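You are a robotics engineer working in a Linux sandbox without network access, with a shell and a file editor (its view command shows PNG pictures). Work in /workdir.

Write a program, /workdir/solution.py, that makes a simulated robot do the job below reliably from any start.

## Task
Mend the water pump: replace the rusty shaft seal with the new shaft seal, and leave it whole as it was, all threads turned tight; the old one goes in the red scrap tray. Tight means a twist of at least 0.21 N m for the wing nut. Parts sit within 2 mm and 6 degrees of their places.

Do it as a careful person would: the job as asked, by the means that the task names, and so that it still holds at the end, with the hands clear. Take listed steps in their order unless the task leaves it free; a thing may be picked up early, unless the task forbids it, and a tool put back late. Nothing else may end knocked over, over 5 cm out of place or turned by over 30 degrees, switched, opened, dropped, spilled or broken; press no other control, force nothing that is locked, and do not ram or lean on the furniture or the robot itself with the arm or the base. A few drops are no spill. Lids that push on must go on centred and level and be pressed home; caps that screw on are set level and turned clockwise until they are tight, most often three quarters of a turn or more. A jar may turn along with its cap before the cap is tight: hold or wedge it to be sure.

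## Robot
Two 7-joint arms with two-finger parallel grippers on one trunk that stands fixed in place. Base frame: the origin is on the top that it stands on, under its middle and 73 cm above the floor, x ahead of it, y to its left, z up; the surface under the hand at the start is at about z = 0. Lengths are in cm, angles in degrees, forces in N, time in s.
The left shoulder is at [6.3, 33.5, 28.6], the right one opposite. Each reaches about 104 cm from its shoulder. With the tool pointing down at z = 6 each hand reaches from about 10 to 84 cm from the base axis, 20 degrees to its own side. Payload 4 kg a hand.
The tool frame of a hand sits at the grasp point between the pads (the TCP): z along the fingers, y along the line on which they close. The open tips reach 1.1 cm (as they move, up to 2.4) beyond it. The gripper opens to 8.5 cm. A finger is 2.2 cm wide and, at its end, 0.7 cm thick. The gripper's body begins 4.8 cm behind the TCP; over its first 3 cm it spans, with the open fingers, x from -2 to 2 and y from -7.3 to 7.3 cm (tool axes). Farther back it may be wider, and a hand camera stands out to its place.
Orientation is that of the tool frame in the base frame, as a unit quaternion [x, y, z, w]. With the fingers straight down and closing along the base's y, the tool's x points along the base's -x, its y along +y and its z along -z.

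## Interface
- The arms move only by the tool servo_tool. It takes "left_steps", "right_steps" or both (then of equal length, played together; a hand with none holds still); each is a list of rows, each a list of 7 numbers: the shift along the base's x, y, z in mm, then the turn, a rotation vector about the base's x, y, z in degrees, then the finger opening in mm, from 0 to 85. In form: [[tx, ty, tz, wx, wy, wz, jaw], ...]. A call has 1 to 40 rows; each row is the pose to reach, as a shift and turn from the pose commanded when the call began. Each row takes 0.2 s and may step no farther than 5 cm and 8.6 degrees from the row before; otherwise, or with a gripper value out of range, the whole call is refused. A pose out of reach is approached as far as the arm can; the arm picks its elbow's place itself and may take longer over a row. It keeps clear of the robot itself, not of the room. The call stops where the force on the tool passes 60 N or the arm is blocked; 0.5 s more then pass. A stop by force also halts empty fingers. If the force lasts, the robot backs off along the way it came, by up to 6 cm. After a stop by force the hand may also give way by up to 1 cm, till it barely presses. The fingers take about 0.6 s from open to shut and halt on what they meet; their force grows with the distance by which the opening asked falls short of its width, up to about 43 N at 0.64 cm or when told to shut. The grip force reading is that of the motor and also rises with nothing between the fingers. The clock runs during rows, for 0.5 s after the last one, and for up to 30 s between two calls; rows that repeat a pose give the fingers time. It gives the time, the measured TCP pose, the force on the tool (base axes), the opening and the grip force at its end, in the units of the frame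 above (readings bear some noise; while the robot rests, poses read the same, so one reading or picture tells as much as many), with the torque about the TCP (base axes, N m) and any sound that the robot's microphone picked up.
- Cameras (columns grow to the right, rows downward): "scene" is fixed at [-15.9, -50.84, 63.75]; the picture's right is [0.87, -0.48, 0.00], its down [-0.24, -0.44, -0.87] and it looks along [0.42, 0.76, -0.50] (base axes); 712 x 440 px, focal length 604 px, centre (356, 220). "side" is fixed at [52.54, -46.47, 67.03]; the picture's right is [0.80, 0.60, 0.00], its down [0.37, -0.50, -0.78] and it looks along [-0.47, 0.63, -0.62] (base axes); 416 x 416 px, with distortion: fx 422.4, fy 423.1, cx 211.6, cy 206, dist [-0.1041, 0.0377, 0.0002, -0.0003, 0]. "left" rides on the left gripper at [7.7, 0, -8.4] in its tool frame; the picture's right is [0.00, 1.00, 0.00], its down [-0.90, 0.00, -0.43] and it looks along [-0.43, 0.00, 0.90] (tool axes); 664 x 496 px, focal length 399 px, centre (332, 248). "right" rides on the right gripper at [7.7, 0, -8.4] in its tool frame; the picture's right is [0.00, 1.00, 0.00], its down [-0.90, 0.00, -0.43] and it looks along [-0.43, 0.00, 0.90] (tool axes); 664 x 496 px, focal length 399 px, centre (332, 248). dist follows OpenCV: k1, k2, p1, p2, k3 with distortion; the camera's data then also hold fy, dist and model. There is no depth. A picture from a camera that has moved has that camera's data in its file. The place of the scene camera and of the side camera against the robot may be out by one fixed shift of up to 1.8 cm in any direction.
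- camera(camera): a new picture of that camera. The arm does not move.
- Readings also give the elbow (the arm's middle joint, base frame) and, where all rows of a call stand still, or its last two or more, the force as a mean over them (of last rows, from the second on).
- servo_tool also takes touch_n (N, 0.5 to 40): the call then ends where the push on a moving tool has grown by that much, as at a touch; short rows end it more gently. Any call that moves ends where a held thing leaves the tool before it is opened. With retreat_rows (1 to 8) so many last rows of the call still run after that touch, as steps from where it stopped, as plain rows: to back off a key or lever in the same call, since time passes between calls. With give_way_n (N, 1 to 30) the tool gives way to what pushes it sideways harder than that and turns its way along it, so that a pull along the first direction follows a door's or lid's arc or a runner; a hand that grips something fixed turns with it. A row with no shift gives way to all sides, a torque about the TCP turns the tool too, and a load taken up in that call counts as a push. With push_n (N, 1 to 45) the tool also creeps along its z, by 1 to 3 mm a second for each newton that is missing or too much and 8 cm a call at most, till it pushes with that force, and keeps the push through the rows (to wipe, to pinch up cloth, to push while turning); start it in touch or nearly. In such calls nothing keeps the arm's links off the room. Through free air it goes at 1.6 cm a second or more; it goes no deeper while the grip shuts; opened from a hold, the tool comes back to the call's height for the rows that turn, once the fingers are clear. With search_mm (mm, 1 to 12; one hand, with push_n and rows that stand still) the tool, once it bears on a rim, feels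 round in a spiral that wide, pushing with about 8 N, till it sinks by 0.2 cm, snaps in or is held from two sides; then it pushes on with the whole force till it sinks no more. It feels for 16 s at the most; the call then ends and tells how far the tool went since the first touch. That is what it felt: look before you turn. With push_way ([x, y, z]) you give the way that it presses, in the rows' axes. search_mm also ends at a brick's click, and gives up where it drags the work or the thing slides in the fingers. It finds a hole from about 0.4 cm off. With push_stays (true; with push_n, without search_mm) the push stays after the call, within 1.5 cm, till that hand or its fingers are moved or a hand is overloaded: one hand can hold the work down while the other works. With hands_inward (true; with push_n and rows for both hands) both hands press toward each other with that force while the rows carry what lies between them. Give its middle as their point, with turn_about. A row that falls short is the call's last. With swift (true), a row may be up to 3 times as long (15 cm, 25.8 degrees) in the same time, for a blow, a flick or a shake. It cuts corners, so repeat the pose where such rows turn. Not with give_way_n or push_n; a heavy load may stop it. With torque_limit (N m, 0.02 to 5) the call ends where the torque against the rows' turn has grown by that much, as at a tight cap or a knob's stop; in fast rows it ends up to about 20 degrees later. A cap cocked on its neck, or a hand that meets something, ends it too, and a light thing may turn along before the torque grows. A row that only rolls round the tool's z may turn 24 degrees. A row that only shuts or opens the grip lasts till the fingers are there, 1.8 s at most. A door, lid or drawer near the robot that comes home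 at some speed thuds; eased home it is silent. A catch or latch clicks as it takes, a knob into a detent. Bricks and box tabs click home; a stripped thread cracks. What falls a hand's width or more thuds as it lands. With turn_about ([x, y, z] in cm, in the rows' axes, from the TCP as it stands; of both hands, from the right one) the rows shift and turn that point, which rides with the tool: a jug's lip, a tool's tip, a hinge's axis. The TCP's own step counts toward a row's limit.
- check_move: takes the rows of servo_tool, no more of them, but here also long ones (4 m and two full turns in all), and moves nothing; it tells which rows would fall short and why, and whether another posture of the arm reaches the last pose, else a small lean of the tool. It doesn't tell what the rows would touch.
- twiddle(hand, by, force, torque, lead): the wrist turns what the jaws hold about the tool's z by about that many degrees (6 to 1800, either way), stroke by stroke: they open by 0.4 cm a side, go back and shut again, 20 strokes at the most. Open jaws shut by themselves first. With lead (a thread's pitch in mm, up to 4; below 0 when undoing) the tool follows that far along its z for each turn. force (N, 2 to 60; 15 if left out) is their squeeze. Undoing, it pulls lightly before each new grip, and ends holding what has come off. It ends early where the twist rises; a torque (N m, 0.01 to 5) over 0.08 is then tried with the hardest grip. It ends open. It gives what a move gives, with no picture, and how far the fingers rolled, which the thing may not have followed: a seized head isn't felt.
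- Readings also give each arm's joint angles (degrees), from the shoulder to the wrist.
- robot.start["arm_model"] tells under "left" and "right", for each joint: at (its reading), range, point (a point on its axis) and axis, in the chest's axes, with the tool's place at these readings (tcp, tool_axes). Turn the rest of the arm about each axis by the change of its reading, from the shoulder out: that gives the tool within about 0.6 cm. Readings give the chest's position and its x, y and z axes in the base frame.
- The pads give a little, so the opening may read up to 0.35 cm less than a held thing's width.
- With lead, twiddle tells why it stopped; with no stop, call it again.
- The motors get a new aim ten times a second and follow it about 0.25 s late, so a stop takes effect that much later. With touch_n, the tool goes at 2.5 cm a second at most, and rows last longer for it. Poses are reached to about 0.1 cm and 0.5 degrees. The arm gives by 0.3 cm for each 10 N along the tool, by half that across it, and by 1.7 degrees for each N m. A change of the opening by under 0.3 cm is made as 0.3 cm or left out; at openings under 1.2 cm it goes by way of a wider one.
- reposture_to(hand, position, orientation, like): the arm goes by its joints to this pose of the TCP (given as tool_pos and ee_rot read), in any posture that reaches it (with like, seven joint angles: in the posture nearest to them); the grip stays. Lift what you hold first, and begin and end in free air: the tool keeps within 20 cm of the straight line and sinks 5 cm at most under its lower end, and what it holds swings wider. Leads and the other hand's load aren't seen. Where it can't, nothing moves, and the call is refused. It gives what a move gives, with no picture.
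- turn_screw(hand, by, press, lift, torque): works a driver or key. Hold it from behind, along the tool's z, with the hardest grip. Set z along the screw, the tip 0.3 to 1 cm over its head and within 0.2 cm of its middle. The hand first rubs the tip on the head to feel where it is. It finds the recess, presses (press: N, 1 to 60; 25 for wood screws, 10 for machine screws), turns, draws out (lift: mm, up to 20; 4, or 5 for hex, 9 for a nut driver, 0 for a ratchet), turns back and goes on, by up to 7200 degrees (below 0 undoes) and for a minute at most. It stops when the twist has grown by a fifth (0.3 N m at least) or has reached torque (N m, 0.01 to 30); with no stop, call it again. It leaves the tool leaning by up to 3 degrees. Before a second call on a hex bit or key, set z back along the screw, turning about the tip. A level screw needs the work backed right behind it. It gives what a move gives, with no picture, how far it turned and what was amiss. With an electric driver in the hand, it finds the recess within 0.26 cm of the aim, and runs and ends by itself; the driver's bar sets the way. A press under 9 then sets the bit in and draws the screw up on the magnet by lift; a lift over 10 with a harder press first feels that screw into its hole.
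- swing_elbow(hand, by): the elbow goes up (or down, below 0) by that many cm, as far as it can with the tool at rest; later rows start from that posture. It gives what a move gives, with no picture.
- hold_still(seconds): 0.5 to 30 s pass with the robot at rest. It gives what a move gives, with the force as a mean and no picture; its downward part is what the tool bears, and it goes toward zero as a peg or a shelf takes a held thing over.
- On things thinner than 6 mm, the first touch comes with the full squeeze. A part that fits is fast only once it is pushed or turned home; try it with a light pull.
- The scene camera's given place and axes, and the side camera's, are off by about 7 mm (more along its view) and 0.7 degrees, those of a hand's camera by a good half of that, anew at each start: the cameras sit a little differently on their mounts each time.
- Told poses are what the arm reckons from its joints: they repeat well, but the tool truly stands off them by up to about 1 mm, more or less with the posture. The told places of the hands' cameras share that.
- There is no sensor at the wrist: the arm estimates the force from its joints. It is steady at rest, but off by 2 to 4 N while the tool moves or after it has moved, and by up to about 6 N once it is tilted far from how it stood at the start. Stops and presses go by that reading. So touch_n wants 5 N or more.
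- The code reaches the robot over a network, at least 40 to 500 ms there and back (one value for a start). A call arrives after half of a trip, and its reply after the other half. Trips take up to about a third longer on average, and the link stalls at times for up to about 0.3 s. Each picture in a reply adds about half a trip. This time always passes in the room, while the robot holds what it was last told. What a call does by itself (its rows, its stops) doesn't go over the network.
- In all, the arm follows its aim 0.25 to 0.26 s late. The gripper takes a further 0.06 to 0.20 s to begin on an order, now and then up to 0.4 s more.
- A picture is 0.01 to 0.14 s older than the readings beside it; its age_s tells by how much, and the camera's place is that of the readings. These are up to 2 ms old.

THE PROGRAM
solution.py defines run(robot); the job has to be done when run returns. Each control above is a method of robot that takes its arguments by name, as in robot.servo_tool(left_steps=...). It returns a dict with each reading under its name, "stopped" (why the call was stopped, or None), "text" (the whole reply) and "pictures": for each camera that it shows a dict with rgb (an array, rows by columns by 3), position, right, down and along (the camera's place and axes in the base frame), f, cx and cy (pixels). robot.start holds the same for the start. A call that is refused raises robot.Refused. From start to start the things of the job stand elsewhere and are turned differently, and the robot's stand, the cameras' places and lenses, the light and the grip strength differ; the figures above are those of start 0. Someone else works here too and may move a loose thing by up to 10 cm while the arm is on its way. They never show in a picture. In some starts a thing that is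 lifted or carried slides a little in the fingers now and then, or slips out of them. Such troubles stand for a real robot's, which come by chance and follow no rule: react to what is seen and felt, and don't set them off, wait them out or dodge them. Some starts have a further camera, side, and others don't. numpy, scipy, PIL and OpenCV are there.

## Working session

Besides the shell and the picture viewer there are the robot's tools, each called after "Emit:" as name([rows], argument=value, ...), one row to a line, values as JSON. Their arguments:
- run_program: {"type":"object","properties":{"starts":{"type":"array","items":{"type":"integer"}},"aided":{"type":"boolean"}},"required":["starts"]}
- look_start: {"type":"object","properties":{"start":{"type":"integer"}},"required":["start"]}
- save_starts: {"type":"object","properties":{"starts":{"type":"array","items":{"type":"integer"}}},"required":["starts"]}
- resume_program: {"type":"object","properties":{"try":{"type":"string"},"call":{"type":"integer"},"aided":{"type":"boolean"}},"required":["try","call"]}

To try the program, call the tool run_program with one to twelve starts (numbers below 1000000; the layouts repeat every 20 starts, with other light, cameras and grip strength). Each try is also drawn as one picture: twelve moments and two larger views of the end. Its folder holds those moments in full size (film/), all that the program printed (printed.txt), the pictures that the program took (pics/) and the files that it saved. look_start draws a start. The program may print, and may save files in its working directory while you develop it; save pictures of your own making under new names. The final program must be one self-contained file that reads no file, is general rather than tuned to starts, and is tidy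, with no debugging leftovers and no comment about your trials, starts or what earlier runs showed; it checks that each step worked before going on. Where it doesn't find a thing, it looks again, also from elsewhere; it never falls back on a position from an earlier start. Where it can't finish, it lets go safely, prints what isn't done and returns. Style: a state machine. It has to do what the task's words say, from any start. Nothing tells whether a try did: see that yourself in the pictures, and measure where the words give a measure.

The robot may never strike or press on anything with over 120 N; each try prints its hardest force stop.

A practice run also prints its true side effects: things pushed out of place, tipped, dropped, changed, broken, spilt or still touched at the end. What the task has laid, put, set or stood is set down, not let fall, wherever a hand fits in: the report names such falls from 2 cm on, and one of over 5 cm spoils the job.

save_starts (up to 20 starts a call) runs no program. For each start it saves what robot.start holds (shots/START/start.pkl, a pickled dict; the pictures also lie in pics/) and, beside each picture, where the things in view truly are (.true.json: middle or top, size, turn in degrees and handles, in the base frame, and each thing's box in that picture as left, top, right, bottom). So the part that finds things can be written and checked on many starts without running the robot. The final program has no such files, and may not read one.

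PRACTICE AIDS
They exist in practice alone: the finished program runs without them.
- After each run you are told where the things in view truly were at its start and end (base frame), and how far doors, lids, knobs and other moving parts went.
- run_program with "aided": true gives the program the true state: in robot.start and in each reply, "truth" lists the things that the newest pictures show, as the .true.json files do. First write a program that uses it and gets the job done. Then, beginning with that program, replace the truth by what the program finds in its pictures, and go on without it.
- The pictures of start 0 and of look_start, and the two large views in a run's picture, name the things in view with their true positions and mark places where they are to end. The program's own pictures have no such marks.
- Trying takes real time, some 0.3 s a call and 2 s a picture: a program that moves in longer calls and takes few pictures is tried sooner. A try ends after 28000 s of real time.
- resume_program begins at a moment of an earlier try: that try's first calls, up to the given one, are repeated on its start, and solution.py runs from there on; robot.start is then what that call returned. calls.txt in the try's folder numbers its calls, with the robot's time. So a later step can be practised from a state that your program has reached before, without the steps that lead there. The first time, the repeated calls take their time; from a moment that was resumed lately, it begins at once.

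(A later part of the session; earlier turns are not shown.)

```bash
cd /workdir && cat src/c_view.py src/d_arm.py
```

```text
# -------------------------------------------------------------------- vision

CAMERA_MOUNT = Pose((7.68, 0, -8.42), turn("y", -25.47) @ turn("z", 90))
RAY_STEPS = np.geomspace(0.06, 22, 40)
CELL = 0.25
MAP = np.moveaxis(np.mgrid[-20:70:CELL, -60:60:CELL], 0, -1)

# How far a fit may move a thing: along x, y, z in cm, about them in degrees.
ON_LEVEL = (1, 1, 0.02, 0.2, 0.2, 15)
LENS_DOUBT = (0.2, 0.2, 0.4, 0.3, 0.3, 0.3)


def sample(image, pixels):
    """Bilinear values of an image at an (n, m, 2) array of pixels."""
    return cv2.remap(image, pixels.astype(np.float32), None, cv2.INTER_LINEAR,
                     borderMode=cv2.BORDER_CONSTANT)


def disc(radius):
    size = 2 * int(round(radius)) + 1
    return cv2.getStructuringElement(cv2.MORPH_ELLIPSE, (size, size))


def tip_reach(width):
    """How far the finger tips stand beyond the TCP at an opening."""
    return float(np.interp(width, [0, 3, 4.5, 6, 8.5], [2.4, 2.35, 2.15, 1.9, 1.1]))


def finger_shape(width):
    """The fingers and their links in the tool frame, as they block the view."""
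    w, tip = width / 2, tip_reach(width)
    solids = []
    for frame in (Pose(), Pose(R=turn("z", 180))):
        solids += [Solid(box(-1.15, 1.15, w, w + 0.8), tip - 3.9, tip + 0.05, frame),
                   Solid(box(-0.8, 0.8, w, w + 1.6), tip - 5, tip - 0.9, frame),
                   Solid(box(-1.4, 1.4, w + 0.3, w + 3), -4.5, tip - 3.7, frame),
                   Solid(box(-2.0, 2.0, w + 1.5, w + 4.5), -5.5, tip - 4.6, frame)]
    return Shape(*solids)


class Lens:
    """What is known of a hand camera: its true place and how it shows the bench."""

    def __init__(self):
        self.error = Pose()
        self.offset = np.zeros(3)
        self.calibrated = False
        self.bench = None


class View:
    """A picture of a hand camera, with the place it was taken from."""

    def __init__(self, picture, tcp, width, lens):
        self.rgb = cv2.GaussianBlur(np.asarray(picture["rgb"], np.float32), (0, 0), 0.8)
        self.size = np.array(self.rgb.shape[1::-1])
        self.f = picture["f"]
        self.centre = np.array([picture["cx"], picture["cy"]]) - 0.5
        axes = np.c_[picture["right"], picture["down"], picture["along"]]
        self.told = Pose(picture["position"], Rotation.from_matrix(axes).as_matrix())
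        self.offset = (self.told @ CAMERA_MOUNT.inverse()).t - tcp
        self.lens = lens
        r, g, b = np.moveaxis(np.log(self.rgb + 2), -1, 0)
        self.colour = np.dstack([r - g, g - b, g])
        gx, gy = (cv2.Sobel(self.rgb, -1, i, 1 - i, scale=1 / 8) for i in (1, 0))
        xx, xy, yy = (gx * gx).mean(2), (gx * gy).mean(2), (gy * gy).mean(2)
        floor = (1.2 + 0.02 * self.rgb.mean(2)) ** 2
        self.grain = np.dstack([xx - yy, 2 * xy]) / (xx + yy + floor)[..., None]
        fingers = self.silhouette([(finger_shape(width), self.tool)])
        self.field = 1 - cv2.dilate(fingers, disc(3 if lens.calibrated else 18))
        if lens.bench is None:
            ahead = np.moveaxis(np.mgrid[10:32, -35:35, 0:1], 0, -1)[:, :, 0]
            pixels = self.project(ahead)
            lens.bench = np.median(sample(self.colour, pixels)[sample(self.field, pixels) > 0], 0)

    @property
    def pose(self):
        return self.told.shifted(-self.lens.offset) @ self.lens.error

    @property
    def tool(self):
        return self.told.shifted(-self.lens.offset) @ CAMERA_MOUNT.inverse()

    def project(self, points):
        p = self.pose.local(points)
        return self.centre + self.f * p[..., :2] / np.maximum(p[..., 2:], 0.5)

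    def scale_at(self, point):
        """Pixels per cm."""
        return self.f / max(self.pose.local(point)[2], 5.0)

    def on_plane(self, pixels, z):
        """Where the rays through the pixels meet the level plane at z."""
        pose, flat = self.pose, (np.asarray(pixels, float) - self.centre) / self.f
        rays = flat @ pose.R[:, :2].T + pose.R[:, 2]
        return pose.t + rays * (z - pose.t[2]) / np.minimum(rays[..., 2:], -1e-3)

    def from_above(self, mask, z):
        """A mask of the picture, laid out on the map at height z."""
        points = np.dstack([MAP, np.full(MAP.shape[:2], z)])
        return sample(mask.astype(np.float32), self.project(points).clip(-9, 9999))

    def tinted(self, tint):
        """Mask of the pixels of a colour."""
        red, yellow, light = np.moveaxis(self.colour - self.lens.bench, -1, 0)
        tests = {
            "bench": lambda: (abs(red) < 0.07) & (abs(yellow) < 0.07) & (abs(light + 0.2) < 0.5),
            "white": lambda: (light - 3 * yellow > 0.35) & (abs(red) < 0.12) & (light > -0.1),
            "black": lambda: (light < -0.7) & (abs(red + 0.05) < 0.18) & (abs(yellow + 0.08) < 0.2),
            "green": lambda: red < -0.45,
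            "brass": lambda: (yellow > 0.2) & (red > -0.15) & (red < 0.6 * yellow),
            "rust": lambda: (red > 0.2) & (yellow > 0.15 * red) & (yellow < 1.3 * red),
            "red": lambda: (red > 0.45) & (yellow < 0.15 * red),
        }
        return tests[tint]() * self.field

    def silhouette(self, bodies, tint=None):
        """Mask of the pixels that the bodies (or their solids of one tint) cover."""
        mask = np.zeros(self.size[::-1], np.uint8)
        for shape, pose in bodies:
            for solid in shape.solids:
                if tint in (None, solid.tint):
                    pixels = (self.project(pose(solid.corners)) * 16).round().astype(np.int32)
                    cv2.fillConvexPoly(mask, cv2.convexHull(pixels), 1, shift=4)
        return mask

    def sees(self, points, bodies):
        """Which points are in the picture, hidden by neither a finger nor a body."""
        pixels = self.project(points)
        seen = ((pixels > 4) & (pixels < self.size - 5)).all(1)
        seen[seen] = self.field[tuple(pixels[seen].round().astype(int).T[::-1])] > 0
        seen[seen] = in_sight(self.pose.t, points[seen], bodies)
        return seen

    def visible_edges(self, bodies, others):
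        """The bodies' edge points in sight, with their pixels and normals."""
        points = np.vstack([pose(shape.points) for shape, pose in bodies])
        tangents = np.vstack([shape.tangents @ pose.R.T for shape, pose in bodies])
        seen = self.sees(points, [*bodies, *others])
        pixels = self.project(points[seen])
        along = unit(self.project(points[seen] + 0.01 * tangents[seen]) - pixels)
        return points[seen], pixels, along[:, ::-1] * [1, -1]

    def agreement(self, pixels, normals):
        """From -1 to 1: how clearly an edge with that normal runs through each pixel."""
        x, y = normals.T
        return (sample(self.grain, pixels) * np.c_[x * x - y * y, 2 * x * y]).sum(-1)

    def best_shift(self, pixels, normals, span):
        """The shift, within span pixels, that lays the edges best on the picture's."""
        if len(pixels) < 12:
            return np.zeros(2), 0.0
        steps = 1.5 * np.arange(-int(span / 1.5), int(span / 1.5) + 1)
        shifts = np.stack(np.meshgrid(steps, steps), -1).reshape(-1, 1, 2)
        every = len(pixels) // 400 + 1
        merit = self.agreement(shifts + pixels[::every], normals[::every]).mean(1)
        return shifts[merit.argmax(), 0], float(merit.max())

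    def nearest_edges(self, pixels, normals, reach):
        """The edge of the picture next to each pixel along its normal, and its weight."""
        steps = np.arange(-reach - 1, reach + 1.1, 0.5)
        profile = sample(self.rgb, pixels[:, None] + normals[:, None] * steps[:, None])
        slope = np.linalg.norm(profile[:, 2:] - profile[:, :-2], axis=2)
        before, here, after = slope[:, :-2], slope[:, 1:-1], slope[:, 2:]
        steps = steps[2:-2]
        merit = (here >= before) * (here >= after) * here / (here + 12)
        best = (np.arange(len(pixels)), (merit * np.exp(-(steps / reach) ** 2)).argmax(1))
        bend = np.maximum(2 * here[best] - before[best] - after[best], 1e-3)
        offset = steps[best[1]] + np.clip(0.25 * (after[best] - before[best]) / bend, -0.5, 0.5)
        found = pixels + normals * offset[:, None]
        return found, self.agreement(found[None], normals)[0].clip(0, 1) * (merit[best] > 0)

    def edge_score(self, bodies, others=()):
        """From 0 to 1: how well the bodies' edges show."""
        return self.best_shift(*self.visible_edges(bodies, others)[1:], 0)[1]

    def tint_score(self, kind, pose, others):
        """Up to 1: how well the thing's colour fills its outline and ends there."""
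        inside, tinted = self.silhouette([(kind.shape, pose)], kind.tint), self.tinted(kind.tint)
        pixels = np.argwhere(inside)
        pixels = pixels[::len(pixels) // 200 + 1]
        top = pose(kind.shape.corners)[:, 2].max()
        seen = pixels[self.sees(self.on_plane(pixels[:, ::-1], top), others)]
        if len(seen) < 0.25 * len(pixels) + 5:
            return 0.0
        around = cv2.dilate(inside, disc(0.5 * self.scale_at(pose.t))) * self.field
        around = around > cv2.dilate(inside | self.silhouette(others), disc(1))
        return tinted[tuple(seen.T)].mean() - tinted[around].sum() / (around.sum() + 20)

    def score(self, kind, pose, others):
        """Up to 1: how well the picture shows such a thing at that pose."""
        return (self.edge_score([(kind.shape, pose)], others) + self.tint_score(kind, pose, others)) / 2


def in_sight(eye, points, bodies):
    """Which points no body hides from the eye."""
    path = points[:, None] + unit(eye - points)[:, None] * RAY_STEPS[:, None]
    return (distance_to(bodies, path, 0.01) > -0.01).all(1)


def fit(views, bodies, pivot, freedom, others=(), span=0.0, lens=None):
    """The move about the pivot that lays the bodies' edges on those of the pictures.

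    They are first looked for up to span cm aside. A lens is fitted along, if given.
    """
    spread = np.r_[freedom, LENS_DOUBT if lens else ()]

    def move_for(x):
        step = x * spread
        if lens:
            lens.error = Pose(step[6:9], spin(step[9:]))
        return pivot @ Pose(step[:3], spin(step[3:6])) @ pivot.inverse()

    def misses(x):
        move = move_for(x)
        return np.concatenate([((view.project(move(points)) - found) * normals).sum(1)
                               for view, points, normals, found, _ in matches])

    x, ones = np.zeros(len(spread)), np.eye(len(spread))
    for reach, aside in ((5, span), (4, 0), (3, 0), (2, 0), (2, 0)):
        move, matches = move_for(x), []
        for view in views:
            points, pixels, normals = view.visible_edges([(s, move @ p) for s, p in bodies], others)
            if len(points) >= 12:
                shift, _ = view.best_shift(pixels, normals, aside * view.scale_at(points.mean(0)))
                matches.append((view, move.local(points), normals,
                                *view.nearest_edges(pixels + shift, normals, reach)))
        if not matches:
            break
        trust = np.concatenate([match[-1] for match in matches])
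        for tolerance in (50 if aside else reach, reach / 2, reach / 3):
            miss = misses(x)
            slopes = np.array([misses(x + 1e-3 * e) - miss for e in ones]) / 1e-3
            weighted = slopes * trust / (1 + (miss / tolerance) ** 2) / 4
            x = x - np.linalg.solve(weighted @ slopes.T + ones, weighted @ miss + x)
    return move_for(x)


def settle(view, kind, pose, freedom, others, span=0.0, axes=None):
    """The pose near the given one that fits the picture best, with its score."""
    pivot = Pose(pose(kind.middle), axes)
    pose = fit([view], [(kind.shape, pose)], pivot, freedom, others, span) @ pose
    return view.score(kind, pose, others), pose


def patches(view, mask, z, radius, count):
    """Middles of the patches of a mask that are most like a level disc of that radius."""
    plan = view.from_above(mask, z)
    inner, outer = (cv2.filter2D(plan, -1, d / d.sum())
                    for d in (disc(radius / CELL), disc(1.8 * radius / CELL)))
    merit, found = inner - outer, []
    while len(found) < count and merit.max() > 0.15:
        peak = MAP[np.unravel_index(merit.argmax(), merit.shape)]
        merit[np.linalg.norm(MAP - peak, axis=-1) < 2 * radius] = 0
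        found.append(peak)
    return found


def best(scored, count=1):
    """The best of some (score, ...) tuples."""
    return sorted(scored, key=lambda entry: -entry[0])[:count]


def overlap(view, evidence, kind, pose, span):
    """The pose, up to span cm aside, at which the outline covers most evidence, with its share."""
    middle = pose(kind.middle)
    outline = view.silhouette([(kind.shape, pose)], kind.tint)
    x, y, w, h = cv2.boundingRect(outline)
    if w * h == 0:
        return 0.0, pose
    n = int(span * view.scale_at(middle))
    window = sample(evidence, np.dstack(np.meshgrid(np.arange(x - n, x + w + n),
                                                    np.arange(y - n, y + h + n))))
    sums = cv2.matchTemplate(window, outline[y:y + h, x:x + w].astype(np.float32), cv2.TM_CCORR)
    _, total, _, at = cv2.minMaxLoc(sums)
    shift = view.on_plane(view.project(middle) + at - n, middle[2]) - middle
    return total / (outline.sum() + (window > 0).sum()), pose.shifted(shift)


def detect(view, kind, others, floor=lambda point: 0.0):
    """Poses at which the picture may show such a thing at rest, with their scores."""
    known = cv2.dilate(view.silhouette(others), disc(2))
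    tinted = view.tinted(kind.tint)
    if kind.tint == "black":
        tinted = tinted * (1 - known)
    else:
        tinted = tinted * (1 - cv2.dilate(view.silhouette(others, kind.tint), disc(4)))
    evidence = np.where(tinted, 1, -1.0 * view.field * (1 - known)).astype(np.float32)
    found = []
    for spot in patches(view, tinted, kind.middle[2], kind.blob, 3):
        guesses = [overlap(view, evidence, kind, upright(*spot, floor(spot), yaw) @ rest, 0.8 * kind.blob)
                   for rest in kind.rests
                   for yaw in range(0, 360 if rest.lean else kind.period or 1, 12)]
        found += best(settle(view, kind, pose, ON_LEVEL, others, 0.4)
                      for share, pose in best(guesses, 5) if share > 0.12)
    return found


def find_leaflet(views):
    """Pose of the sheet that covers most white and least bench, or None."""
    maps = [view.tinted("white").astype(np.float32) - view.tinted("bench") for view in views]

    def misfit(x):
        sheet = [(LEAFLET, upright(x[0], x[1], 0, x[2]))]
        return -sum(float(m[v.silhouette(sheet, "white") > 0].sum()) for v, m in zip(views, maps))

    first = min(np.mgrid[24:60:6, -32:33:8, -30:31:30].reshape(3, -1).T, key=misfit)
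    simplex = first + np.vstack([np.zeros(3), np.diag([3, 4, 12])])
    result = minimize(misfit, first, method="Nelder-Mead",
                      options={"initial_simplex": simplex, "xatol": 0.1, "fatol": 20})
    return upright(*result.x[:2], 0, result.x[2]) if result.fun < -1500 else None


# ---------------------------------------------------------------------- arms

UPPER_ARM, FOREARM, HAND = 42.1, 31.4, 30.95
WIDE_OPEN = 8.5


class Setback(Exception):
    """A step did not work; the job goes on from where things now are."""


class Stuck(Exception):
    """The job cannot be finished."""


def tool_pose(point, yaw, tilt=0.0):
    """The fingers pointing down, leant by tilt about the line on which they close."""
    return Pose(point, turn("z", yaw) @ turn("y", 180 + tilt))


def hand_balls(width):
    """Balls (x, y, z, radius) in the tool frame that hold the hand; the finger tips first."""
    w, tip = width / 2, tip_reach(width)
    fingers = [(0.7, w + 0.35, tip - 0.4, 0.4), (0.55, w + 0.7, tip - 1.5, 0.7),
               (0.4, w + 0.9, tip - 3.0, 0.9), (0.6, w + 1.7, -2.5, 1.6),
               (0.3, 0.6 * w + 2.8, -4.7, 2.2), (0.3, 4.9, -7, 2.5)]
    balls = [(a * x, b * y, z, r) for x, y, z, r in fingers for a in (1, -1) for b in (1, -1)]
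    balls += [(0, 0, -z, 4.5) for z in (11, 15, 19, 23)] + [(0, 0, -27, 5), (0, 0, -HAND, 5.8)]
    balls += [(8.2, 0, -10, 2.7), (-4.2, 0, -10, 2.8), (5.7, 2.5, -15.4, 3), (5.7, -2.5, -15.4, 3)]
    return np.array(balls)


class Arm:
    """One arm. Its pose and jaw are those last commanded; lengths are in cm."""

    def __init__(self, robot, side):
        self.robot, self.side = robot, side
        self.sign = 1 if side == "right" else -1
        self.shoulder = np.array([6.2, -33.2 * self.sign, 28.6])
        self.lens = Lens()
        self.reply = robot.start
        self.pose, self.jaw = self.measured, min(self.width, WIDE_OPEN)

    def reading(self, name):
        return self.reply[f"{self.side}_{name}"]

    @property
    def measured(self):
        return Pose(self.reading("tool_pos"), Rotation.from_quat(self.reading("ee_rot")).as_matrix())

    @property
    def width(self):
        return self.reading("width")

    @property
    def squeeze(self):
        return self.reading("grasp_force")

    def posture(self, tool):
        """Angles of trunk, shoulder, elbow and the three of the wrist, with the elbow on top."""
        wrist = tool((0, 0, -HAND)) - self.shoulder
        cos = np.clip((wrist @ wrist - UPPER_ARM ** 2 - FOREARM ** 2) / (2 * UPPER_ARM * FOREARM), -1, 1)
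        elbow = np.degrees(np.arccos(cos))
        shoulder = (heading((wrist[2], np.hypot(*wrist[:2])))
                    - heading((UPPER_ARM + FOREARM * cos, FOREARM * np.sqrt(1 - cos ** 2))))
        m = turn("y", -shoulder - elbow) @ turn("z", -heading(wrist)) @ tool.R @ turn("z", 180)
        return np.array([heading(wrist), shoulder, elbow,
                         heading(m[:, 2]), Pose(R=m).lean, heading((-m[2, 0], m[2, 1]))])

    def reaches(self, tool):
        trunk, _, elbow, twist, bend, roll = self.posture(tool)
        return abs(trunk) < 165 and 18 < elbow < 142 and abs(twist) < 110 and 12 < bend < 112 and abs(roll) < 168

    def links(self, angles):
        """The tool's pose, the wrist and the elbow in a posture."""
        trunk, shoulder, elbow, twist, bend, roll = angles
        upper = Pose(self.shoulder, turn("z", trunk) @ turn("y", shoulder))
        fore = upper @ Pose(UP * UPPER_ARM, turn("y", elbow))
        hand = fore @ Pose(UP * FOREARM, turn("z", twist) @ turn("y", bend) @ turn("z", roll - 180))
        return hand @ Pose(UP * HAND), hand.t, fore.t

    def arc(self, start, end):
        """Tool poses on the straight way of the joints from start to end."""
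        a, b = self.posture(start), self.posture(end)
        return [self.links(angles)[0] for angles in np.linspace(a, b, int(self.effort(start, end) / 7.5) + 2)]

    def effort(self, start, end):
        """How far the joints have to go, the slow ones counting more."""
        return np.linalg.norm((self.posture(end) - self.posture(start)) * (2.2, 2, 1.5, 1, 1, 1))

    def look(self):
        picture = self.robot.camera(camera=self.side)["pictures"][self.side]
        return View(picture, self.measured.t, self.width, self.lens)

    def servo(self, rows, **options):
        """Plays rows of shift (mm), turn and opening (mm); tells whether they were stopped."""
        rows = np.array(rows, float)
        self.reply = self.robot.servo_tool(**{f"{self.side}_steps": rows.tolist()}, **options)
        self.pose = Pose(self.pose.t + rows[-1, :3] / 10, spin(rows[-1, 3:6]) @ self.pose.R)
        stopped = bool(self.reply["stopped"])
        if stopped or "push_n" in options:
            self.pose = self.measured
        elif not self.is_at(self.pose):
            self.pose = self.measured
            raise Setback(f"the {self.side} arm fell short")
        return stopped

    def is_at(self, tool):
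        now = self.measured
        return np.linalg.norm(now.t - tool.t) < 0.8 and np.linalg.norm(spin_of(now.R @ tool.R.T)) < 5

    def follow(self, path, **options):
        """Goes through the poses; tells whether it was stopped on the way."""
        for part in np.array_split(np.array(path, object), len(path) // 21 + 1):
            rows = [[*10 * (p.t - self.pose.t), *spin_of(p.R @ self.pose.R.T), 10 * self.jaw] for p in part]
            if self.servo(rows, **options):
                return True
        return False

    def glide(self, *tools, step=3.2):
        """Goes through free air, straight from pose to pose."""
        if self.follow([p for a, b in zip((self.pose, *tools), tools) for p in line(a, b, step, 8.4)]):
            raise Setback(f"the {self.side} arm was stopped")

    def feel(self, z, force):
        """Goes straight up or down to height z or to a touch; tells how far short it ended."""
        start = self.pose
        self.follow(line(start, start.at_height(z), 0.35), touch_n=force)
        self.pose = start.at_height(self.pose.t[2])
        return abs(self.pose.t[2] - z)

    def press(self, force, rows=6, **options):
        self.follow([self.pose] * rows, push_n=force, push_way=[0, 0, -1], **options)

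    def set_jaw(self, width):
        self.jaw = width
        self.follow([self.pose] * 2)

    def roll(self, degrees, rise=0.0, jaw=None, **options):
        """Sets the jaw, if given, then turns about the vertical; tells whether it was stopped."""
        n = int(abs(degrees) / 12.1) + 1
        self.jaw = self.jaw if jaw is None else jaw
        return self.servo([[0, 0, 10 * rise * k / n, 0, 0, degrees * k / n, 10 * self.jaw]
                           for k in range(1 if jaw is None else 0, n + 1)], **options)

    def swing(self, tool):
        """Goes to the pose by its joints and ends with the elbow on top."""
        trunk, shoulder, elbow, twist, bend, roll = self.posture(tool).tolist()
        like = [self.sign * trunk, shoulder, 0.0, elbow, -self.sign * twist, bend, -self.sign * roll]
        self.reply = self.robot.reposture_to(hand=self.side, position=tool.t.tolist(), like=like,
                                             orientation=Rotation.from_matrix(tool.R).as_quat().tolist())
        self.pose = tool
        if self.reply["stopped"] or not self.is_at(tool):
            self.pose = self.measured
            raise Setback(f"the {self.side} arm did not get there")
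```

```bash
cd /workdir && cat src/e_scene.py src/f_plan.py
```

```text
# ------------------------------------------------------------- the work place

MOUNTED, LOOSE, HELD, MISSING = "mounted", "loose", "held", "missing"
SURE = 0.5

MAST = Shape(Solid(5.4, 0, 8), Solid(box(-10, 6, -3.5, 3.5), 7, 12),
             Solid(2.4, 0, 70, Pose((0, 0, 11), turn("y", -12.5))))
COLUMN = Shape(Solid(4.9, 0, 33))
RESTING_ARM = Shape(Solid(5.3, -7.3, 7.3, Pose((0, 0, 28.6), turn("x", 90))), Solid(5.5, 0, 76))
BACKGROUND = Shape(Solid(box(60, 70, -150, 150), 0, 150),
                   *[Solid(box(-30, 70, y - 40, y + 40), 0, 28) for y in (-96, 96)])


class Thing:
    """One of the job's things: where it was last seen, and where on the pump it belongs."""

    def __init__(self, name, kind, state, seat=(0, 0, 0), pin_top=0.0):
        self.name, self.kind, self.state = name, KINDS[kind], state
        self.seat, self.pin_top = Pose(seat), pin_top
        self.pose = None
        self.threaded = self.tight = kind == "nut"

    @property
    def body(self):
        return self.kind.shape, self.pose

    @property
    def middle(self):
        return self.pose(self.kind.middle)


class Scene:
    """Where everything is, as far as the pictures have shown."""

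    def __init__(self):
        self.pump = self.leaflet = None
        self.bench = np.zeros(MAP.shape[:2], bool)
        self.nuts = [Thing(f"{which} wing nut", "nut", MOUNTED, (0, y, NUT_SEAT), STUD_TOP)
                     for which, y in zip(("first", "second"), STUDS)]
        self.cover = Thing("cover", "cover", MOUNTED, UP * COVER_SEAT, STUD_TOP)
        self.impeller = Thing("impeller", "impeller", MOUNTED, UP * IMPELLER_SEAT, SHAFT_TOP)
        self.old_seal = Thing("rusty seal", "old seal", MOUNTED, UP * SEAL_SEAT, SHAFT_TOP)
        self.new_seal = Thing("new seal", "new seal", MISSING, UP * SEAL_SEAT, SHAFT_TOP)
        self.tray = Thing("scrap tray", "tray", MISSING)
        self.things = [self.tray, self.cover, self.impeller, *self.nuts, self.old_seal, self.new_seal]

    def those(self, *states):
        return [thing for thing in self.things if thing.state in states]

    def fixtures(self):
        robot = [(MAST, Pose()), (COLUMN, upright(6, 33)), (COLUMN, upright(6, -33))]
        return robot + [(LEAFLET, self.leaflet)] * bool(self.leaflet)

    def bodies(self, but=None, states=(MOUNTED, LOOSE, HELD)):
        return [(PUMP, self.pump), *self.fixtures(), *[t.body for t in self.those(*states) if t is not but]]

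    def place_pump(self, pose):
        self.pump = pose
        for thing in self.those(MOUNTED):
            thing.pose = pose @ thing.seat

    def shift_pump(self, move):
        self.pump = move @ self.pump
        for thing in self.those(MOUNTED):
            thing.pose = move @ thing.pose

    def assembly(self):
        return [(PUMP, self.pump)] + [thing.body for thing in self.those(MOUNTED)]

    def unfinished(self):
        """The parts that are not yet in place, in the order in which they go on."""
        return [thing for thing in (self.new_seal, self.impeller, self.cover, *self.nuts)
                if thing.state != MOUNTED or thing in self.nuts and not thing.tight]

    def over_tray(self, point):
        return self.tray.state == LOOSE and bool((abs(self.tray.pose.local(point)[:2]) < (6, 4.5)).all())

    def scrapped(self):
        seal = self.old_seal
        return seal.state == LOOSE and self.over_tray(seal.middle)

    def floor(self, spot):
        """Height of what a thing at that spot rests on."""
        point = (*spot[:2], 0)
        if abs(self.pump.local(point)).max() < 7:
            return PLATE_TOP
        return TRAY_FLOOR if self.over_tray(point) else 0.0

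    def note_bench(self, view):
        self.bench |= view.from_above(view.tinted("bench") > view.silhouette(self.bodies()), 0) > 0.5

    def refit_pump(self, view, but=None):
        """Takes up the small offset of the arm in its present posture."""
        riders = [t for t in self.those(MOUNTED) if t is not but and t not in self.nuts]
        others = [t.body for t in self.those(MOUNTED, HELD) if t not in riders]
        self.shift_pump(fit([view], [(PUMP, self.pump)] + [t.body for t in riders],
                            self.pump, (0.1, 0.1, 0, 0, 0, 0), others))

    def inspect(self, view, thing):
        """Measures the turn and the height of a part on its pin; returns the height of its foot."""
        self.refit_pump(view, thing)
        kind, others, seat = thing.kind, self.bodies(thing), self.pump @ thing.seat
        freedom = (0.02, 0.02, 0.3, 0, 0, 10 * (kind.period > 0))
        score, pose = settle(view, kind, upright(*seat.t[:2], thing.pose.t[2], thing.pose.yaw), freedom, others)
        if score < SURE + 0.15:
            guesses = [seat.at_height(z).turned(yaw) for z in np.arange(seat.t[2], thing.pin_top, 0.3)
                       for yaw in range(0, kind.period % 360 or 1, 12)]
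            guesses = best(((view.edge_score([(kind.shape, p)], others), p) for p in guesses), 3)
            score, pose = best([(score, pose)] + [settle(view, kind, p, freedom, others) for _, p in guesses])[0]
        if score < SURE - 0.15:
            thing.state, thing.threaded, thing.tight = MISSING, False, False
            raise Setback(f"the {thing.name} is not on the pump")
        thing.pose = upright(*seat.t[:2], pose.t[2], pose.yaw)
        return pose.t[2]

    def review(self, view):
        """Brings the loose things up to date with a picture; returns those that it shows."""
        shown = []
        for thing in self.those(LOOSE):
            others = self.bodies(thing)
            outline = thing.pose(thing.kind.shape.corners[::5]) + UP * 0.1
            if view.sees(outline, others).mean() > 0.75:
                score, pose = settle(view, thing.kind, thing.pose, ON_LEVEL, others, 0.5)
                if score > SURE - 0.1:
                    thing.pose = pose
                    shown.append(thing)
                else:
                    thing.state = MISSING
        for thing in self.those(MISSING) + [t for t in self.those(LOOSE) if t not in shown]:
            for score, pose in best(detect(view, thing.kind, self.bodies(thing), self.floor)):
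                if thing.state == MISSING and score > SURE or (
                        thing.state == LOOSE and score > SURE + 0.15 and 1 < apart(pose.t, thing.pose.t) < 15):
                    thing.pose, thing.state = pose, LOOSE
                    shown.append(thing)
        self.note_bench(view)
        return shown

    def free_spots(self, thing, arm):
        """Spots of bare bench for the thing, the roomiest and handiest first."""
        bare = cv2.morphologyEx(self.bench.astype(np.uint8), cv2.MORPH_CLOSE, disc(3))
        edge = cv2.distanceTransform(np.pad(bare, 1), cv2.DIST_L2, 5)[1:-1, 1:-1] * CELL
        spots, edge = MAP[::4, ::4].reshape(-1, 2), edge[::4, ::4].ravel() - thing.kind.radius
        room = distance_to(self.bodies(thing), np.c_[spots, np.full(len(spots), 0.3)], 20) - thing.kind.radius
        reach = np.linalg.norm(spots - arm.shoulder[:2], axis=1)
        column = np.hypot(spots[:, 0] - 6, abs(spots[:, 1]) - 33)
        merit = (np.minimum(room, 6) - 0.1 * np.linalg.norm(spots - self.pump.t[:2], axis=1)
                 - 0.3 * np.maximum(abs(reach - 47) - 14, 0) - 0.3 * np.maximum(20 - column, 0))
        merit[(edge < 0.5) | (room < 1.5)] = -np.inf
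        chosen = []
        while len(chosen) < 6 and np.isfinite(merit.max()):
            chosen.append(spots[merit.argmax()])
            merit[np.linalg.norm(spots - chosen[-1], axis=1) < 7] = -np.inf
        return chosen


# ------------------------------------------------------------------ planning

HOVER = 5.0
RISES = sorted(((a, b) for a in (0, 3, 7, 12, 17, 23, 30) for b in (0, 3, 7, 12, 17, 23, 30)), key=sum)


def opening(thing):
    return thing.kind.width + 1.3


def grasps(thing, tilt):
    """Tool poses, in the thing's frame, that take it with the hand leant by tilt."""
    kind, lean = thing.kind, np.radians(abs(tilt))
    depth = (kind.pinch - kind.tips - 1.0 * np.sin(lean)) / np.cos(lean)
    back = Pose(UP * (depth - tip_reach(kind.width)))
    yaws = (0, 180) if kind.shape is NUT else range(0, 360, 15)
    return [tool_pose(UP * kind.pinch, yaw, t) @ back for yaw in yaws for t in {tilt, -tilt}]


class Planner:
    """Finds poses and ways that keep an arm clear of everything. One arm works at a time."""

    def __init__(self, arms, scene):
        self.arms, self.scene = arms, scene

    def other(self, arm):
        return self.arms[self.arms[0] is arm]

    def rest_pose(self, arm):
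        """High up beside the robot, with the narrow side of the shoulder toward the pump."""
        away = -arm.sign * np.clip(abs(heading(arm.shoulder - self.scene.pump.t)), 85, 135)
        return tool_pose(arm.shoulder + turn("z", away) @ (34, 0, 15), away + 180)

    def gaps(self, arm, tools, width, but=None, load=None):
        """For each tool pose, the gaps round the hand, the forearm and a body in the hand."""
        balls = hand_balls(width)
        if load:
            corners = load[1](load[0].corners[::4])
            balls = np.vstack([balls, np.c_[corners, np.zeros(len(corners))]])
        points = np.array([np.vstack([tool(balls[:, :3]), np.linspace(*arm.links(arm.posture(tool))[1:], 5)])
                           for tool in tools])
        idle = self.other(arm)
        resting = upright(*idle.shoulder[:2], 0, self.rest_pose(idle).yaw)
        bodies = self.scene.bodies(but, (MOUNTED, LOOSE)) + [(RESTING_ARM, resting), (BACKGROUND, Pose())]
        return np.minimum(distance_to(bodies, points, 9), points[..., 2]) - np.r_[balls[:, 3], [5.5] * 5]

    def crowding(self, arm, tool, thing, rise=HOVER):
        """How tight it is for the hand to come down on the thing there; infinite if it can't."""
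        tools = [tool.raised(h) for h in np.linspace(0, rise, 4)]
        if not (arm.reaches(tools[0]) and arm.reaches(tools[-1])):
            return np.inf
        gaps = self.gaps(arm, tools, opening(thing), thing).min(0)
        return np.exp(-gaps / 1.2).sum() if gaps.min() > 0.08 else np.inf

    def travel(self, arm, goal, load=None):
        """Moves the hand to the goal, up and over what is in the way."""
        idle = self.other(arm)
        if np.linalg.norm(idle.pose.t - self.rest_pose(idle).t) > 5:
            idle.swing(self.rest_pose(idle))
        start = arm.pose
        least = min(self.gaps(arm, [start, goal], arm.width, load=load).min() - 0.1, 0.1)
        for up, down in RISES:
            first, last = start.raised(up), goal.raised(down)
            if not (arm.reaches(last) and (up == 0 or arm.reaches(first))):
                continue
            arc = arm.arc(first, last)
            if self.gaps(arm, arc[::2] + [last], arm.width, load=load).min() < 1.8:
                continue
            if self.gaps(arm, line(start, first, 2) + line(last, goal, 2), arm.width, load=load).min() < least:
                continue
            arm.glide(*[first] * bool(up), *arc[1 - bool(up):])
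            arm.swing(last)
            if down:
                arm.glide(goal)
            return
        raise Setback("there is no free way")

    def lookouts(self, arm, point, distance, but=None):
        """Free tool poses from which the camera has the point in sight, the nearest first."""
        back = Pose(-CAMERA_MOUNT(UP * distance))
        tools = [tool_pose(point, yaw, tilt) @ back for yaw in range(0, 360, 15) for tilt in (0, 15)]
        tools = [tool for tool in tools if arm.reaches(tool)
                 and self.gaps(arm, [tool], WIDE_OPEN).min() > 2
                 and in_sight(tool(CAMERA_MOUNT.t), np.array([point]), self.scene.bodies(but))[0]]
        return sorted(tools, key=lambda tool: arm.effort(arm.pose, tool))

    def landing(self, arm, thing, grasp, goals):
        """The first of the goals at which the thing can be let go from that grasp, or None."""
        for poses in goals:
            for pose in sorted(poses, key=lambda p: arm.effort(thing.pose @ grasp, p @ grasp)):
                if np.isfinite(self.crowding(arm, pose @ grasp, thing, HOVER + 3)):
                    return pose
        return None

    def transfer(self, arm, thing, goals, tilt, shunned):
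        """A grasp that takes the thing from where it is to one of the goals, or None."""
        options = []
        for grasp in grasps(thing, tilt):
            tool = thing.pose @ grasp
            if any(arm is a and np.linalg.norm(spin_of(tool.R @ t.R.T)) < 20 and apart(tool.t, t.t) < 2
                   for a, t in shunned):
                continue
            cost = self.crowding(arm, tool, thing) + arm.effort(arm.pose, tool) / 400
            eye, top = tool.raised(HOVER)(CAMERA_MOUNT.t), thing.pose([UP * thing.kind.pinch])
            if np.isfinite(cost) and (thing.state == MOUNTED or in_sight(eye, top, self.scene.bodies(thing))[0]):
                options.append((-cost, grasp))
        return next((g for _, g in best(options, len(options)) if self.landing(arm, thing, g, goals)), None)

    def sweep(self, arm, nut):
        """The least and greatest yaw between which the hand can turn to and fro over a nut."""
        point = (self.scene.pump @ nut.seat).t + UP * 3.3
        yaws = heading(point - arm.shoulder) + np.arange(12.5, 350, 5)
        tools = [tool_pose(point, yaw) for yaw in yaws]
        free = (self.gaps(arm, tools, opening(nut), nut).min(1) > 0.05) & [arm.reaches(t) for t in tools]
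        for n in range(39, 31, -1):
            firsts = [i for i in range(len(yaws) - n) if free[i:i + n + 1].all()]
            if firsts:
                i = firsts[len(firsts) // 2]
                return yaws[i], yaws[i + n]
        return None
```

```bash
cd /workdir && cat src/g_job.py
```

```text
# ------------------------------------------------------------ the state machine

TO_BENCH, TO_TRAY, TO_PUMP = "bench", "tray", "pump"
OVERVIEWS = [((27, 16.5, 47), 0), ((30, 22, 50), 25), ((20, 14, 50), -20)]
PITCH, THREAD_TURNS = 0.1, 6
THREAD_TOP = NUT_SEAT + PITCH * THREAD_TURNS

# The fingers turn a wing nut like a spanner: SPANNER_GAP apart, with the wings between them.
# The wings then pry them open with about 30 N for each N m of twist.
SPANNER_GAP, SPANNER_PLAY, SPANNER_HEIGHT = 1.2, 19.0, 3.55
SEATED_SQUEEZE, TIGHT_SQUEEZE = 3.5, 12.0


class Job:
    """Each state is a method that returns the next one."""

    def __init__(self, robot):
        self.robot = robot
        self.arms = [Arm(robot, "left"), Arm(robot, "right")]
        self.scene = Scene()
        self.planner = Planner(self.arms, self.scene)
        self.arm = self.main_arm = self.arms[0]
        self.thing = self.target = self.grasp = self.goal = None
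        self.overviews, self.shunned, self.tries = [], [], Counter()

    def run(self):
        state = self.survey
        while state:
            try:
                state = state()
            except (Setback, self.robot.Refused) as trouble:
                print(f"{state.__name__}: {trouble}")
                state = self.recover if state != self.let_go else self.report
            except Stuck as trouble:
                print(f"Giving up: {trouble}.")
                state = self.let_go

    def count(self, what, limit):
        """Keeps a step from being tried without end."""
        self.tries[what] += 1
        if self.tries[what] > limit:
            raise Stuck(f"could not {what}")
        return self.tries[what]

    def look(self):
        view = self.arm.look()
        return view, self.scene.review(view)

    def use(self, arm):
        """Makes this the working arm."""
        if arm is not self.arm:
            self.planner.travel(self.arm, self.planner.rest_pose(self.arm))
            self.arm = arm
        if not arm.lens.calibrated:
            self.calibrate()

    def calibrate(self):
        """Finds the working camera's true place, and the pump's, from views all round the pump."""
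        arm, scene = self.arm, self.scene
        views = [view for view in self.overviews if view.lens is arm.lens]
        for k, offset in enumerate(((-3, 3), (3, -3), (-3, -3), (3, 3))):
            point = scene.pump((*offset, 24.5))
            wanted = heading(point - arm.shoulder) - arm.sign * (50 + 85 * k)
            tools = [tool_pose(point + UP * h, wanted + d) for d in (0, 20, -20, 40, -40) for h in (0, 6)]
            free = [t for t in tools if arm.reaches(t) and self.planner.gaps(arm, [t], arm.width).min() > 2.5]
            if free:
                self.planner.travel(arm, free[0])
                views.append(arm.look())
        arm.lens.offset = np.mean([view.offset for view in views], 0)
        scene.shift_pump(fit(views, scene.assembly(), scene.pump, (1, 1, 0, 0, 0, 5), span=1.5, lens=arm.lens))
        if sum(view.edge_score(scene.assembly()) > 0.45 for view in views) < 3:
            raise Setback("the pictures of the pump do not agree")
        arm.lens.calibrated = True
        for view in views:
            scene.review(view)

    # ---- finding things

    def survey(self):
        """Looks over the bench with both hands and finds the pump."""
        (x, y, z), yaw = OVERVIEWS[self.count("find the pump", len(OVERVIEWS)) - 1]
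        scene = self.scene
        for arm in self.arms:
            arm.swing(tool_pose((x, -arm.sign * y, z), arm.sign * yaw, 15))
        views = [arm.look() for arm in self.arms]
        self.overviews += views
        scene.leaflet = find_leaflet(self.overviews)
        found = best(f for view in views for f in detect(view, KINDS["pump"], scene.fixtures()))
        if not found or found[0][0] < SURE:
            return self.survey
        pump = found[0][1]
        scene.place_pump(upright(*pump.t[:2], 0, pump.yaw))
        for view in self.overviews:
            scene.note_bench(view)
        self.arm = self.main_arm = min(self.arms, key=lambda arm: abs(apart(arm.shoulder, pump.t) - 48))
        self.calibrate()
        return self.choose

    def search(self):
        """Looks for a missing thing: round where it was, then all over the bench."""
        thing, scene = self.thing, self.scene
        self.count(f"find the {thing.name}", 6)
        self.arm.set_jaw(WIDE_OPEN)
        places = [scene.pump((x, y, 0))[:2] for x, y in ((-4, -13), (-4, 13), (-13, 0), (11, 0))]
        places = [thing.pose.t[:2]] * 3 + places if thing.pose else places
        places += [(x, y) for x in (30, 5) for y in (-25, 25)] + [(40, 0), (25, 42), (25, -42)]
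        used = []
        for place in places:
            point = np.r_[place, 1.0]
            for arm in (self.arm, self.planner.other(self.arm)):
                tools = [tool for distance in (34, 26) for tool in self.planner.lookouts(arm, point, distance)
                         if all(apart(tool(CAMERA_MOUNT.t), eye) > 10 for eye in used)]
                if tools:
                    self.use(arm)
                    self.planner.travel(arm, tools[0])
                    used.append(self.look()[0].pose.t)
                    break
            if thing.state != MISSING:
                return self.choose
        raise Stuck(f"could not find the {thing.name}")

    # ---- deciding

    def choose(self):
        """Takes the next step from the state that the pump is in."""
        scene = self.scene
        if scene.old_seal.state == MOUNTED:
            stack = (*scene.nuts, scene.cover, scene.impeller, scene.old_seal)
            self.thing = next(thing for thing in stack if thing.state == MOUNTED)
            self.target = TO_TRAY if self.thing is scene.old_seal else TO_BENCH
        elif not scene.scrapped():
            self.thing, self.target = scene.old_seal, TO_TRAY
        elif scene.unfinished():
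            self.thing, self.target = scene.unfinished()[0], TO_PUMP
        else:
            return self.withdraw
        if self.target == TO_TRAY and scene.tray.state == MISSING:
            self.thing = scene.tray
        if self.thing.state == MISSING:
            return self.search
        if self.thing.state == MOUNTED and self.target == TO_PUMP:
            return self.tighten if self.thing.threaded else self.start_thread
        return self.undo if self.thing.threaded else self.plan

    def goals(self, arm):
        """Groups of poses in which the thing may end, the better groups first."""
        scene, thing, yaws = self.scene, self.thing, range(0, 360, 20)
        if self.target == TO_BENCH:
            return [[upright(*spot, 0, yaw) for yaw in yaws] for spot in scene.free_spots(thing, arm)]
        if self.target == TO_TRAY:
            return [[scene.tray.pose @ upright(x, 0, TRAY_FLOOR, yaw) for yaw in yaws] for x in (0, 2.5, -2.5)]
        seat = scene.pump @ thing.seat
        if thing in scene.nuts:
            sweep = self.planner.sweep(arm, thing)
            return [[upright(*seat.t, sweep[1] - back + half) for half in (0, 180)] for back in (10, 50) if sweep]
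        return [[seat.turned(yaw) for yaw in yaws]] if thing.kind.period == 0 else [[seat]]

    def plan(self):
        """Picks an arm and a grasp; if none takes the thing all the way, it goes by the bench."""
        thing, target = self.thing, self.target
        self.count(f"bring the {thing.name} to the {target}", 12)
        arms = (self.main_arm, self.planner.other(self.main_arm))
        options = [(target, arm, tilt) for arm in arms for tilt in (0, 15, 30)]
        if target == TO_PUMP:
            options = options[:2] + [(TO_BENCH, arm, tilt) for tilt in (0, 15, 30, 45) for arm in arms]
        for self.target, arm, tilt in options:
            self.grasp = self.planner.transfer(arm, thing, self.goals(self.main_arm), tilt, self.shunned)
            if self.grasp:
                self.use(arm)
                return self.approach
        raise Stuck(f"no hand can get at the {thing.name}")

    # ---- moving a thing

    def approach(self):
        """Goes over the thing and makes sure that it is still there."""
        arm, thing = self.arm, self.thing
        tool = thing.pose @ self.grasp
        self.shunned.append((arm, tool))
        arm.set_jaw(opening(thing))
        self.planner.travel(arm, tool.raised(HOVER))
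        view, shown = self.look()
        if thing.state == MOUNTED:
            self.scene.inspect(view, thing)
        elif thing not in shown:
            return self.choose
        self.shunned.pop()
        now = thing.pose @ self.grasp
        if apart(now.t, tool.t) > 1 or np.linalg.norm(spin_of(now.R @ tool.R.T)) > 20:
            return self.choose
        return self.take if np.isfinite(self.planner.crowding(arm, now, thing)) else self.choose

    def take(self):
        """Closes on the thing and lifts it clear."""
        arm, thing = self.arm, self.thing
        tool = thing.pose @ self.grasp
        self.shunned.append((arm, tool))
        arm.glide(tool.raised(HOVER - 1.5))
        if arm.feel(tool.t[2], 10) > 0.2:
            raise Setback(f"the fingers met something over the {thing.name}")
        arm.set_jaw(0)
        if abs(arm.width - thing.kind.width) > 0.35:
            raise Setback(f"the fingers did not get the {thing.name}")
        self.shunned.pop()
        if thing.state == MOUNTED and arm.feel(tool.t[2] + thing.pin_top - thing.pose.t[2] + 0.5, 15) > 0.3:
            if arm.width > 1:
                arm.glide(tool)
                thing.threaded = thing in self.scene.nuts
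                raise Setback(f"the {thing.name} does not come off")
        thing.state = HELD
        arm.glide(arm.pose.raised(2.2), step=1)
        return self.carry

    def check_hold(self, view):
        """Measures how the thing sits in the fingers."""
        thing, tool = self.thing, view.tool
        others, expected = self.scene.bodies(thing), tool @ self.grasp.inverse()
        score, thing.pose = settle(view, thing.kind, expected, (0.2, 0.1, 0.02, 0.3, 0.3, 4), others, 0.3, tool.R)
        slid, pose = settle(view, thing.kind, expected, (0.5, 0.1, 0.5, 2, 10, 5), others, 1.2, tool.R)
        if slid > score + 0.04:
            score, thing.pose = slid, pose
        if score > SURE - 0.15:
            self.grasp = thing.pose.inverse() @ tool
        return score > SURE - 0.15

    def carry(self):
        """Brings the thing over its goal, and there looks at both."""
        arm, thing, scene = self.arm, self.thing, self.scene
        self.count(f"carry the {thing.name}", 20)
        thing.pose = arm.pose @ self.grasp.inverse()
        if arm.width < 0.2:
            raise Setback(f"the {thing.name} has slipped out")
        self.goal = self.planner.landing(arm, thing, self.grasp, self.goals(self.main_arm))
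        if not self.goal:
            self.target = TO_BENCH
            return self.carry
        rise = thing.pin_top - self.goal.t[2] + 2.2 if self.target == TO_PUMP else HOVER
        tray = scene.tray.pose
        self.planner.travel(arm, (self.goal @ self.grasp).raised(rise), (thing.kind.shape, self.grasp.inverse()))
        if arm.width < 0.2:
            return self.carry
        view = arm.look()
        if not self.check_hold(view) and self.target == TO_PUMP:
            self.target = TO_BENCH
            return self.carry
        scene.review(view)
        if self.target == TO_PUMP:
            scene.refit_pump(view)
            self.goal = Pose((scene.pump @ thing.seat).t, self.goal.R)
            return self.mount
        if self.target == TO_TRAY:
            if scene.tray.state == MISSING:
                self.target = TO_BENCH
            return self.set_down if self.target == TO_TRAY and apart(tray.t, scene.tray.pose.t) < 0.7 else self.carry
        room = distance_to(scene.bodies(thing), self.goal(thing.kind.shape.corners), 1).min()
        return self.set_down if room > 0.5 and self.planner.landing(arm, thing, self.grasp, [[self.goal]]) else self.carry

    def release(self, state):
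        arm, thing = self.arm, self.thing
        thing.pose, thing.state = self.goal, state
        arm.set_jaw(opening(thing))
        arm.glide(arm.pose.raised(HOVER), step=1.7)

    def set_down(self):
        """Lowers the thing till it stands, and lets go."""
        arm, tool = self.arm, self.goal @ self.grasp
        arm.glide(tool.raised(HOVER - 1.5))
        if all(arm.feel(tool.t[2] - 0.8, force) > 1.5 for force in (6, 9)):
            raise Setback(f"something is under the {self.thing.name}")
        self.release(LOOSE)
        self.look()
        return self.choose

    def mount(self):
        """Slips the thing over its shaft or studs and presses it home."""
        arm, thing, scene = self.arm, self.thing, self.scene
        if thing in scene.nuts:
            self.goal = self.goal.at_height(THREAD_TOP)
        tool = self.goal @ self.grasp
        above = tool.raised(thing.pin_top - self.goal.t[2] + 0.8)
        arm.glide(above, step=0.8)
        if arm.feel(tool.t[2] - 0.5, 7) > 0.9:
            arm.press(8, 3, search_mm=4)
        if arm.pose.t[2] > tool.t[2] + 0.4:
            arm.glide(arm.pose.at_height(above.t[2] + 1.4), step=0.8)
            return self.carry
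        if thing is scene.new_seal:
            arm.press(25)
            arm.glide(arm.pose.raised(0.05))
        self.release(MOUNTED)
        if abs(scene.inspect(arm.look(), thing) - self.goal.t[2]) > 0.2:
            raise Stuck(f"the {thing.name} is not on its seat")
        return self.choose

    # ---- the wing nuts

    def over_nut(self, way, across):
        """Goes over the nut, ready to turn it that way. Gives the hand's yaw and where it has to stop."""
        arm, nut = self.main_arm, self.thing
        self.use(arm)
        sweep = self.planner.sweep(arm, nut)
        if not sweep:
            raise Stuck(f"there is no room to turn the {nut.name}")
        first, last = sweep[::way]

        def aligned():
            return first + way * (way * (nut.pose.yaw + across - first) % 180)

        arm.set_jaw(opening(nut))
        self.planner.travel(arm, tool_pose(nut.pose.t + UP * (HOVER + 2.5), aligned()))
        self.scene.inspect(arm.look(), nut)
        arm.roll(aligned() - (first + wrap(arm.pose.yaw - first - way * 90) + way * 90))
        arm.glide(tool_pose(nut.pose.t + UP * (HOVER + 0.5), aligned()))
        return aligned(), first, last

    def fit_spanner(self, way):
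        yaw, first, last = self.over_nut(way, 90 + way * 10)
        if self.arm.feel(self.thing.pose.t[2] + SPANNER_HEIGHT, 10) > 0.2:
            raise Setback(f"the fingers met something over the {self.thing.name}")
        return last - yaw, way * min(abs(last - first), 170 + SPANNER_PLAY)

    def drive(self, angle, **options):
        """Turns the spanner by the angle, following the thread. Tells how much of it is left."""
        arm, nut = self.arm, self.thing
        start = arm.pose
        arm.roll(angle, PITCH * angle / 380, None if arm.jaw == SPANNER_GAP else SPANNER_GAP, **options)
        left = angle / 2 - wrap(arm.pose.yaw - start.yaw - angle / 2)
        nut.pose = upright(*nut.pose.t[:2], arm.pose.t[2] - SPANNER_HEIGHT,
                           arm.pose.yaw - 90 - np.sign(angle) * SPANNER_PLAY)
        return left

    def leave_nut(self):
        """Lets go of the nut and tells the height of its foot."""
        self.arm.set_jaw(opening(self.thing))
        self.arm.glide(self.arm.pose.raised(HOVER - 1), step=2)
        return self.scene.inspect(self.arm.look(), self.thing)

    def undo(self):
        """Turns a nut off its thread; it stays loose on the stud."""
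        arm, nut = self.arm, self.thing
        self.count(f"undo the {nut.name}", 5)
        angle, stroke = self.fit_spanner(1)
        nut.tight = False
        needed = 360 * max(THREAD_TOP - nut.pose.t[2], 0) / PITCH + 180
        for _ in range(60):
            left = self.drive(angle)
            needed -= angle - left
            angle = left
            if left < 10:
                if needed < 0:
                    break
                top = THREAD_TOP + SPANNER_HEIGHT
                arm.roll(left - stroke, min(top - arm.pose.t[2], 0), opening(nut))
                needed, angle = needed + stroke - 180, stroke
        nut.threaded = self.leave_nut() < THREAD_TOP - 0.15
        return self.choose

    def start_thread(self):
        """Presses a nut lightly on its thread and turns it in."""
        arm, nut = self.arm, self.thing
        self.count(f"start the {nut.name} on its thread", 5)
        yaw, _, last = self.over_nut(-1, 0)
        if arm.feel((nut.pose @ grasps(nut, 0)[0]).t[2], 10) > 0.2:
            raise Setback(f"the fingers met something over the {nut.name}")
        arm.set_jaw(0)
        arm.glide(arm.pose.raised(-0.08))
        arm.roll(last - yaw, -0.07)
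        nut.pose = upright(*nut.pose.t, arm.pose.yaw)
        nut.threaded = True
        self.leave_nut()
        return self.run_down

    def run_down(self):
        """Spins a started nut down to about a turn over its seat."""
        arm, nut = self.arm, self.thing
        angle, stroke = self.fit_spanner(-1)
        for k in range(2 * THREAD_TURNS - 3):
            if k:
                arm.roll(-stroke, 0, opening(nut))
            if self.drive(stroke if k else angle, torque_limit=0.5) < -5 or arm.squeeze > SEATED_SQUEEZE:
                break
        nut.threaded = self.leave_nut() < THREAD_TOP - 0.02 * k
        return self.choose

    def tighten(self):
        """Turns a nut on in small steps till its twist pries the fingers hard enough."""
        arm, nut = self.arm, self.thing
        self.count(f"tighten the {nut.name}", 6)
        angle, stroke = self.fit_spanner(-1)
        arm.set_jaw(SPANNER_GAP)
        for _ in range(90):
            if arm.squeeze >= TIGHT_SQUEEZE:
                break
            if angle > -3:
                arm.roll(angle - stroke, 0, opening(nut))
                arm.set_jaw(SPANNER_GAP)
                angle = stroke
            step = max(angle, -4 if arm.squeeze > SEATED_SQUEEZE else -12)
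            angle -= step - self.drive(step)
        firm = arm.squeeze >= TIGHT_SQUEEZE
        height = self.leave_nut()
        nut.threaded, nut.tight = height < THREAD_TOP - 0.1, firm and height < NUT_SEAT + 0.15
        return self.choose

    # ---- setbacks and the end

    def recover(self):
        """Backs off after a setback and takes stock of the hand."""
        self.count("get past the setbacks", 30)
        arm, thing = self.arm, self.thing
        if not self.main_arm.lens.calibrated:
            return self.survey
        if thing and thing.state == HELD:
            arm.set_jaw(0)
            thing.pose = arm.pose @ self.grasp.inverse()
            if arm.width > 0.2:
                arm.glide(arm.pose.raised(3), step=1)
                return self.carry
            thing.state = MISSING
        arm.set_jaw(max(arm.jaw, opening(thing)) if thing else WIDE_OPEN)
        arm.glide(arm.pose.raised(HOVER if arm.pose.t[2] < 22 else 0), step=1.7)
        self.look()
        return self.choose

    def let_go(self):
        """Sets down what the hand still holds, and takes the hand away."""
        arm, thing = self.arm, self.thing
        if thing and thing.state == HELD:
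            spots = self.scene.free_spots(thing, arm)
            tools = [tool_pose((*spot, 14), arm.pose.yaw + yaw) for spot in spots for yaw in (0, 90, 180, 270)]
            for tool in [tool for tool in tools if arm.reaches(tool)][:1]:
                self.planner.travel(arm, tool, (thing.kind.shape, self.grasp.inverse()))
            arm.feel(2.5, 7)
        arm.set_jaw(min(arm.width + 2.5, WIDE_OPEN))
        arm.feel(max(arm.pose.t[2], 26), 15)
        return self.report

    def withdraw(self):
        self.arm.feel(32, 15)
        return self.report

    def report(self):
        scene = self.scene
        left = [f"the {thing.name} is not " + ("tight" if thing.state == MOUNTED else "on the pump")
                for thing in scene.unfinished()]
        left += ["the rusty seal is not in the scrap tray"] * (not scene.scrapped())
        print("Not done: " + "; ".join(left) + "." if left else "The pump is mended.")


def run(robot):
    Job(robot).run()
```

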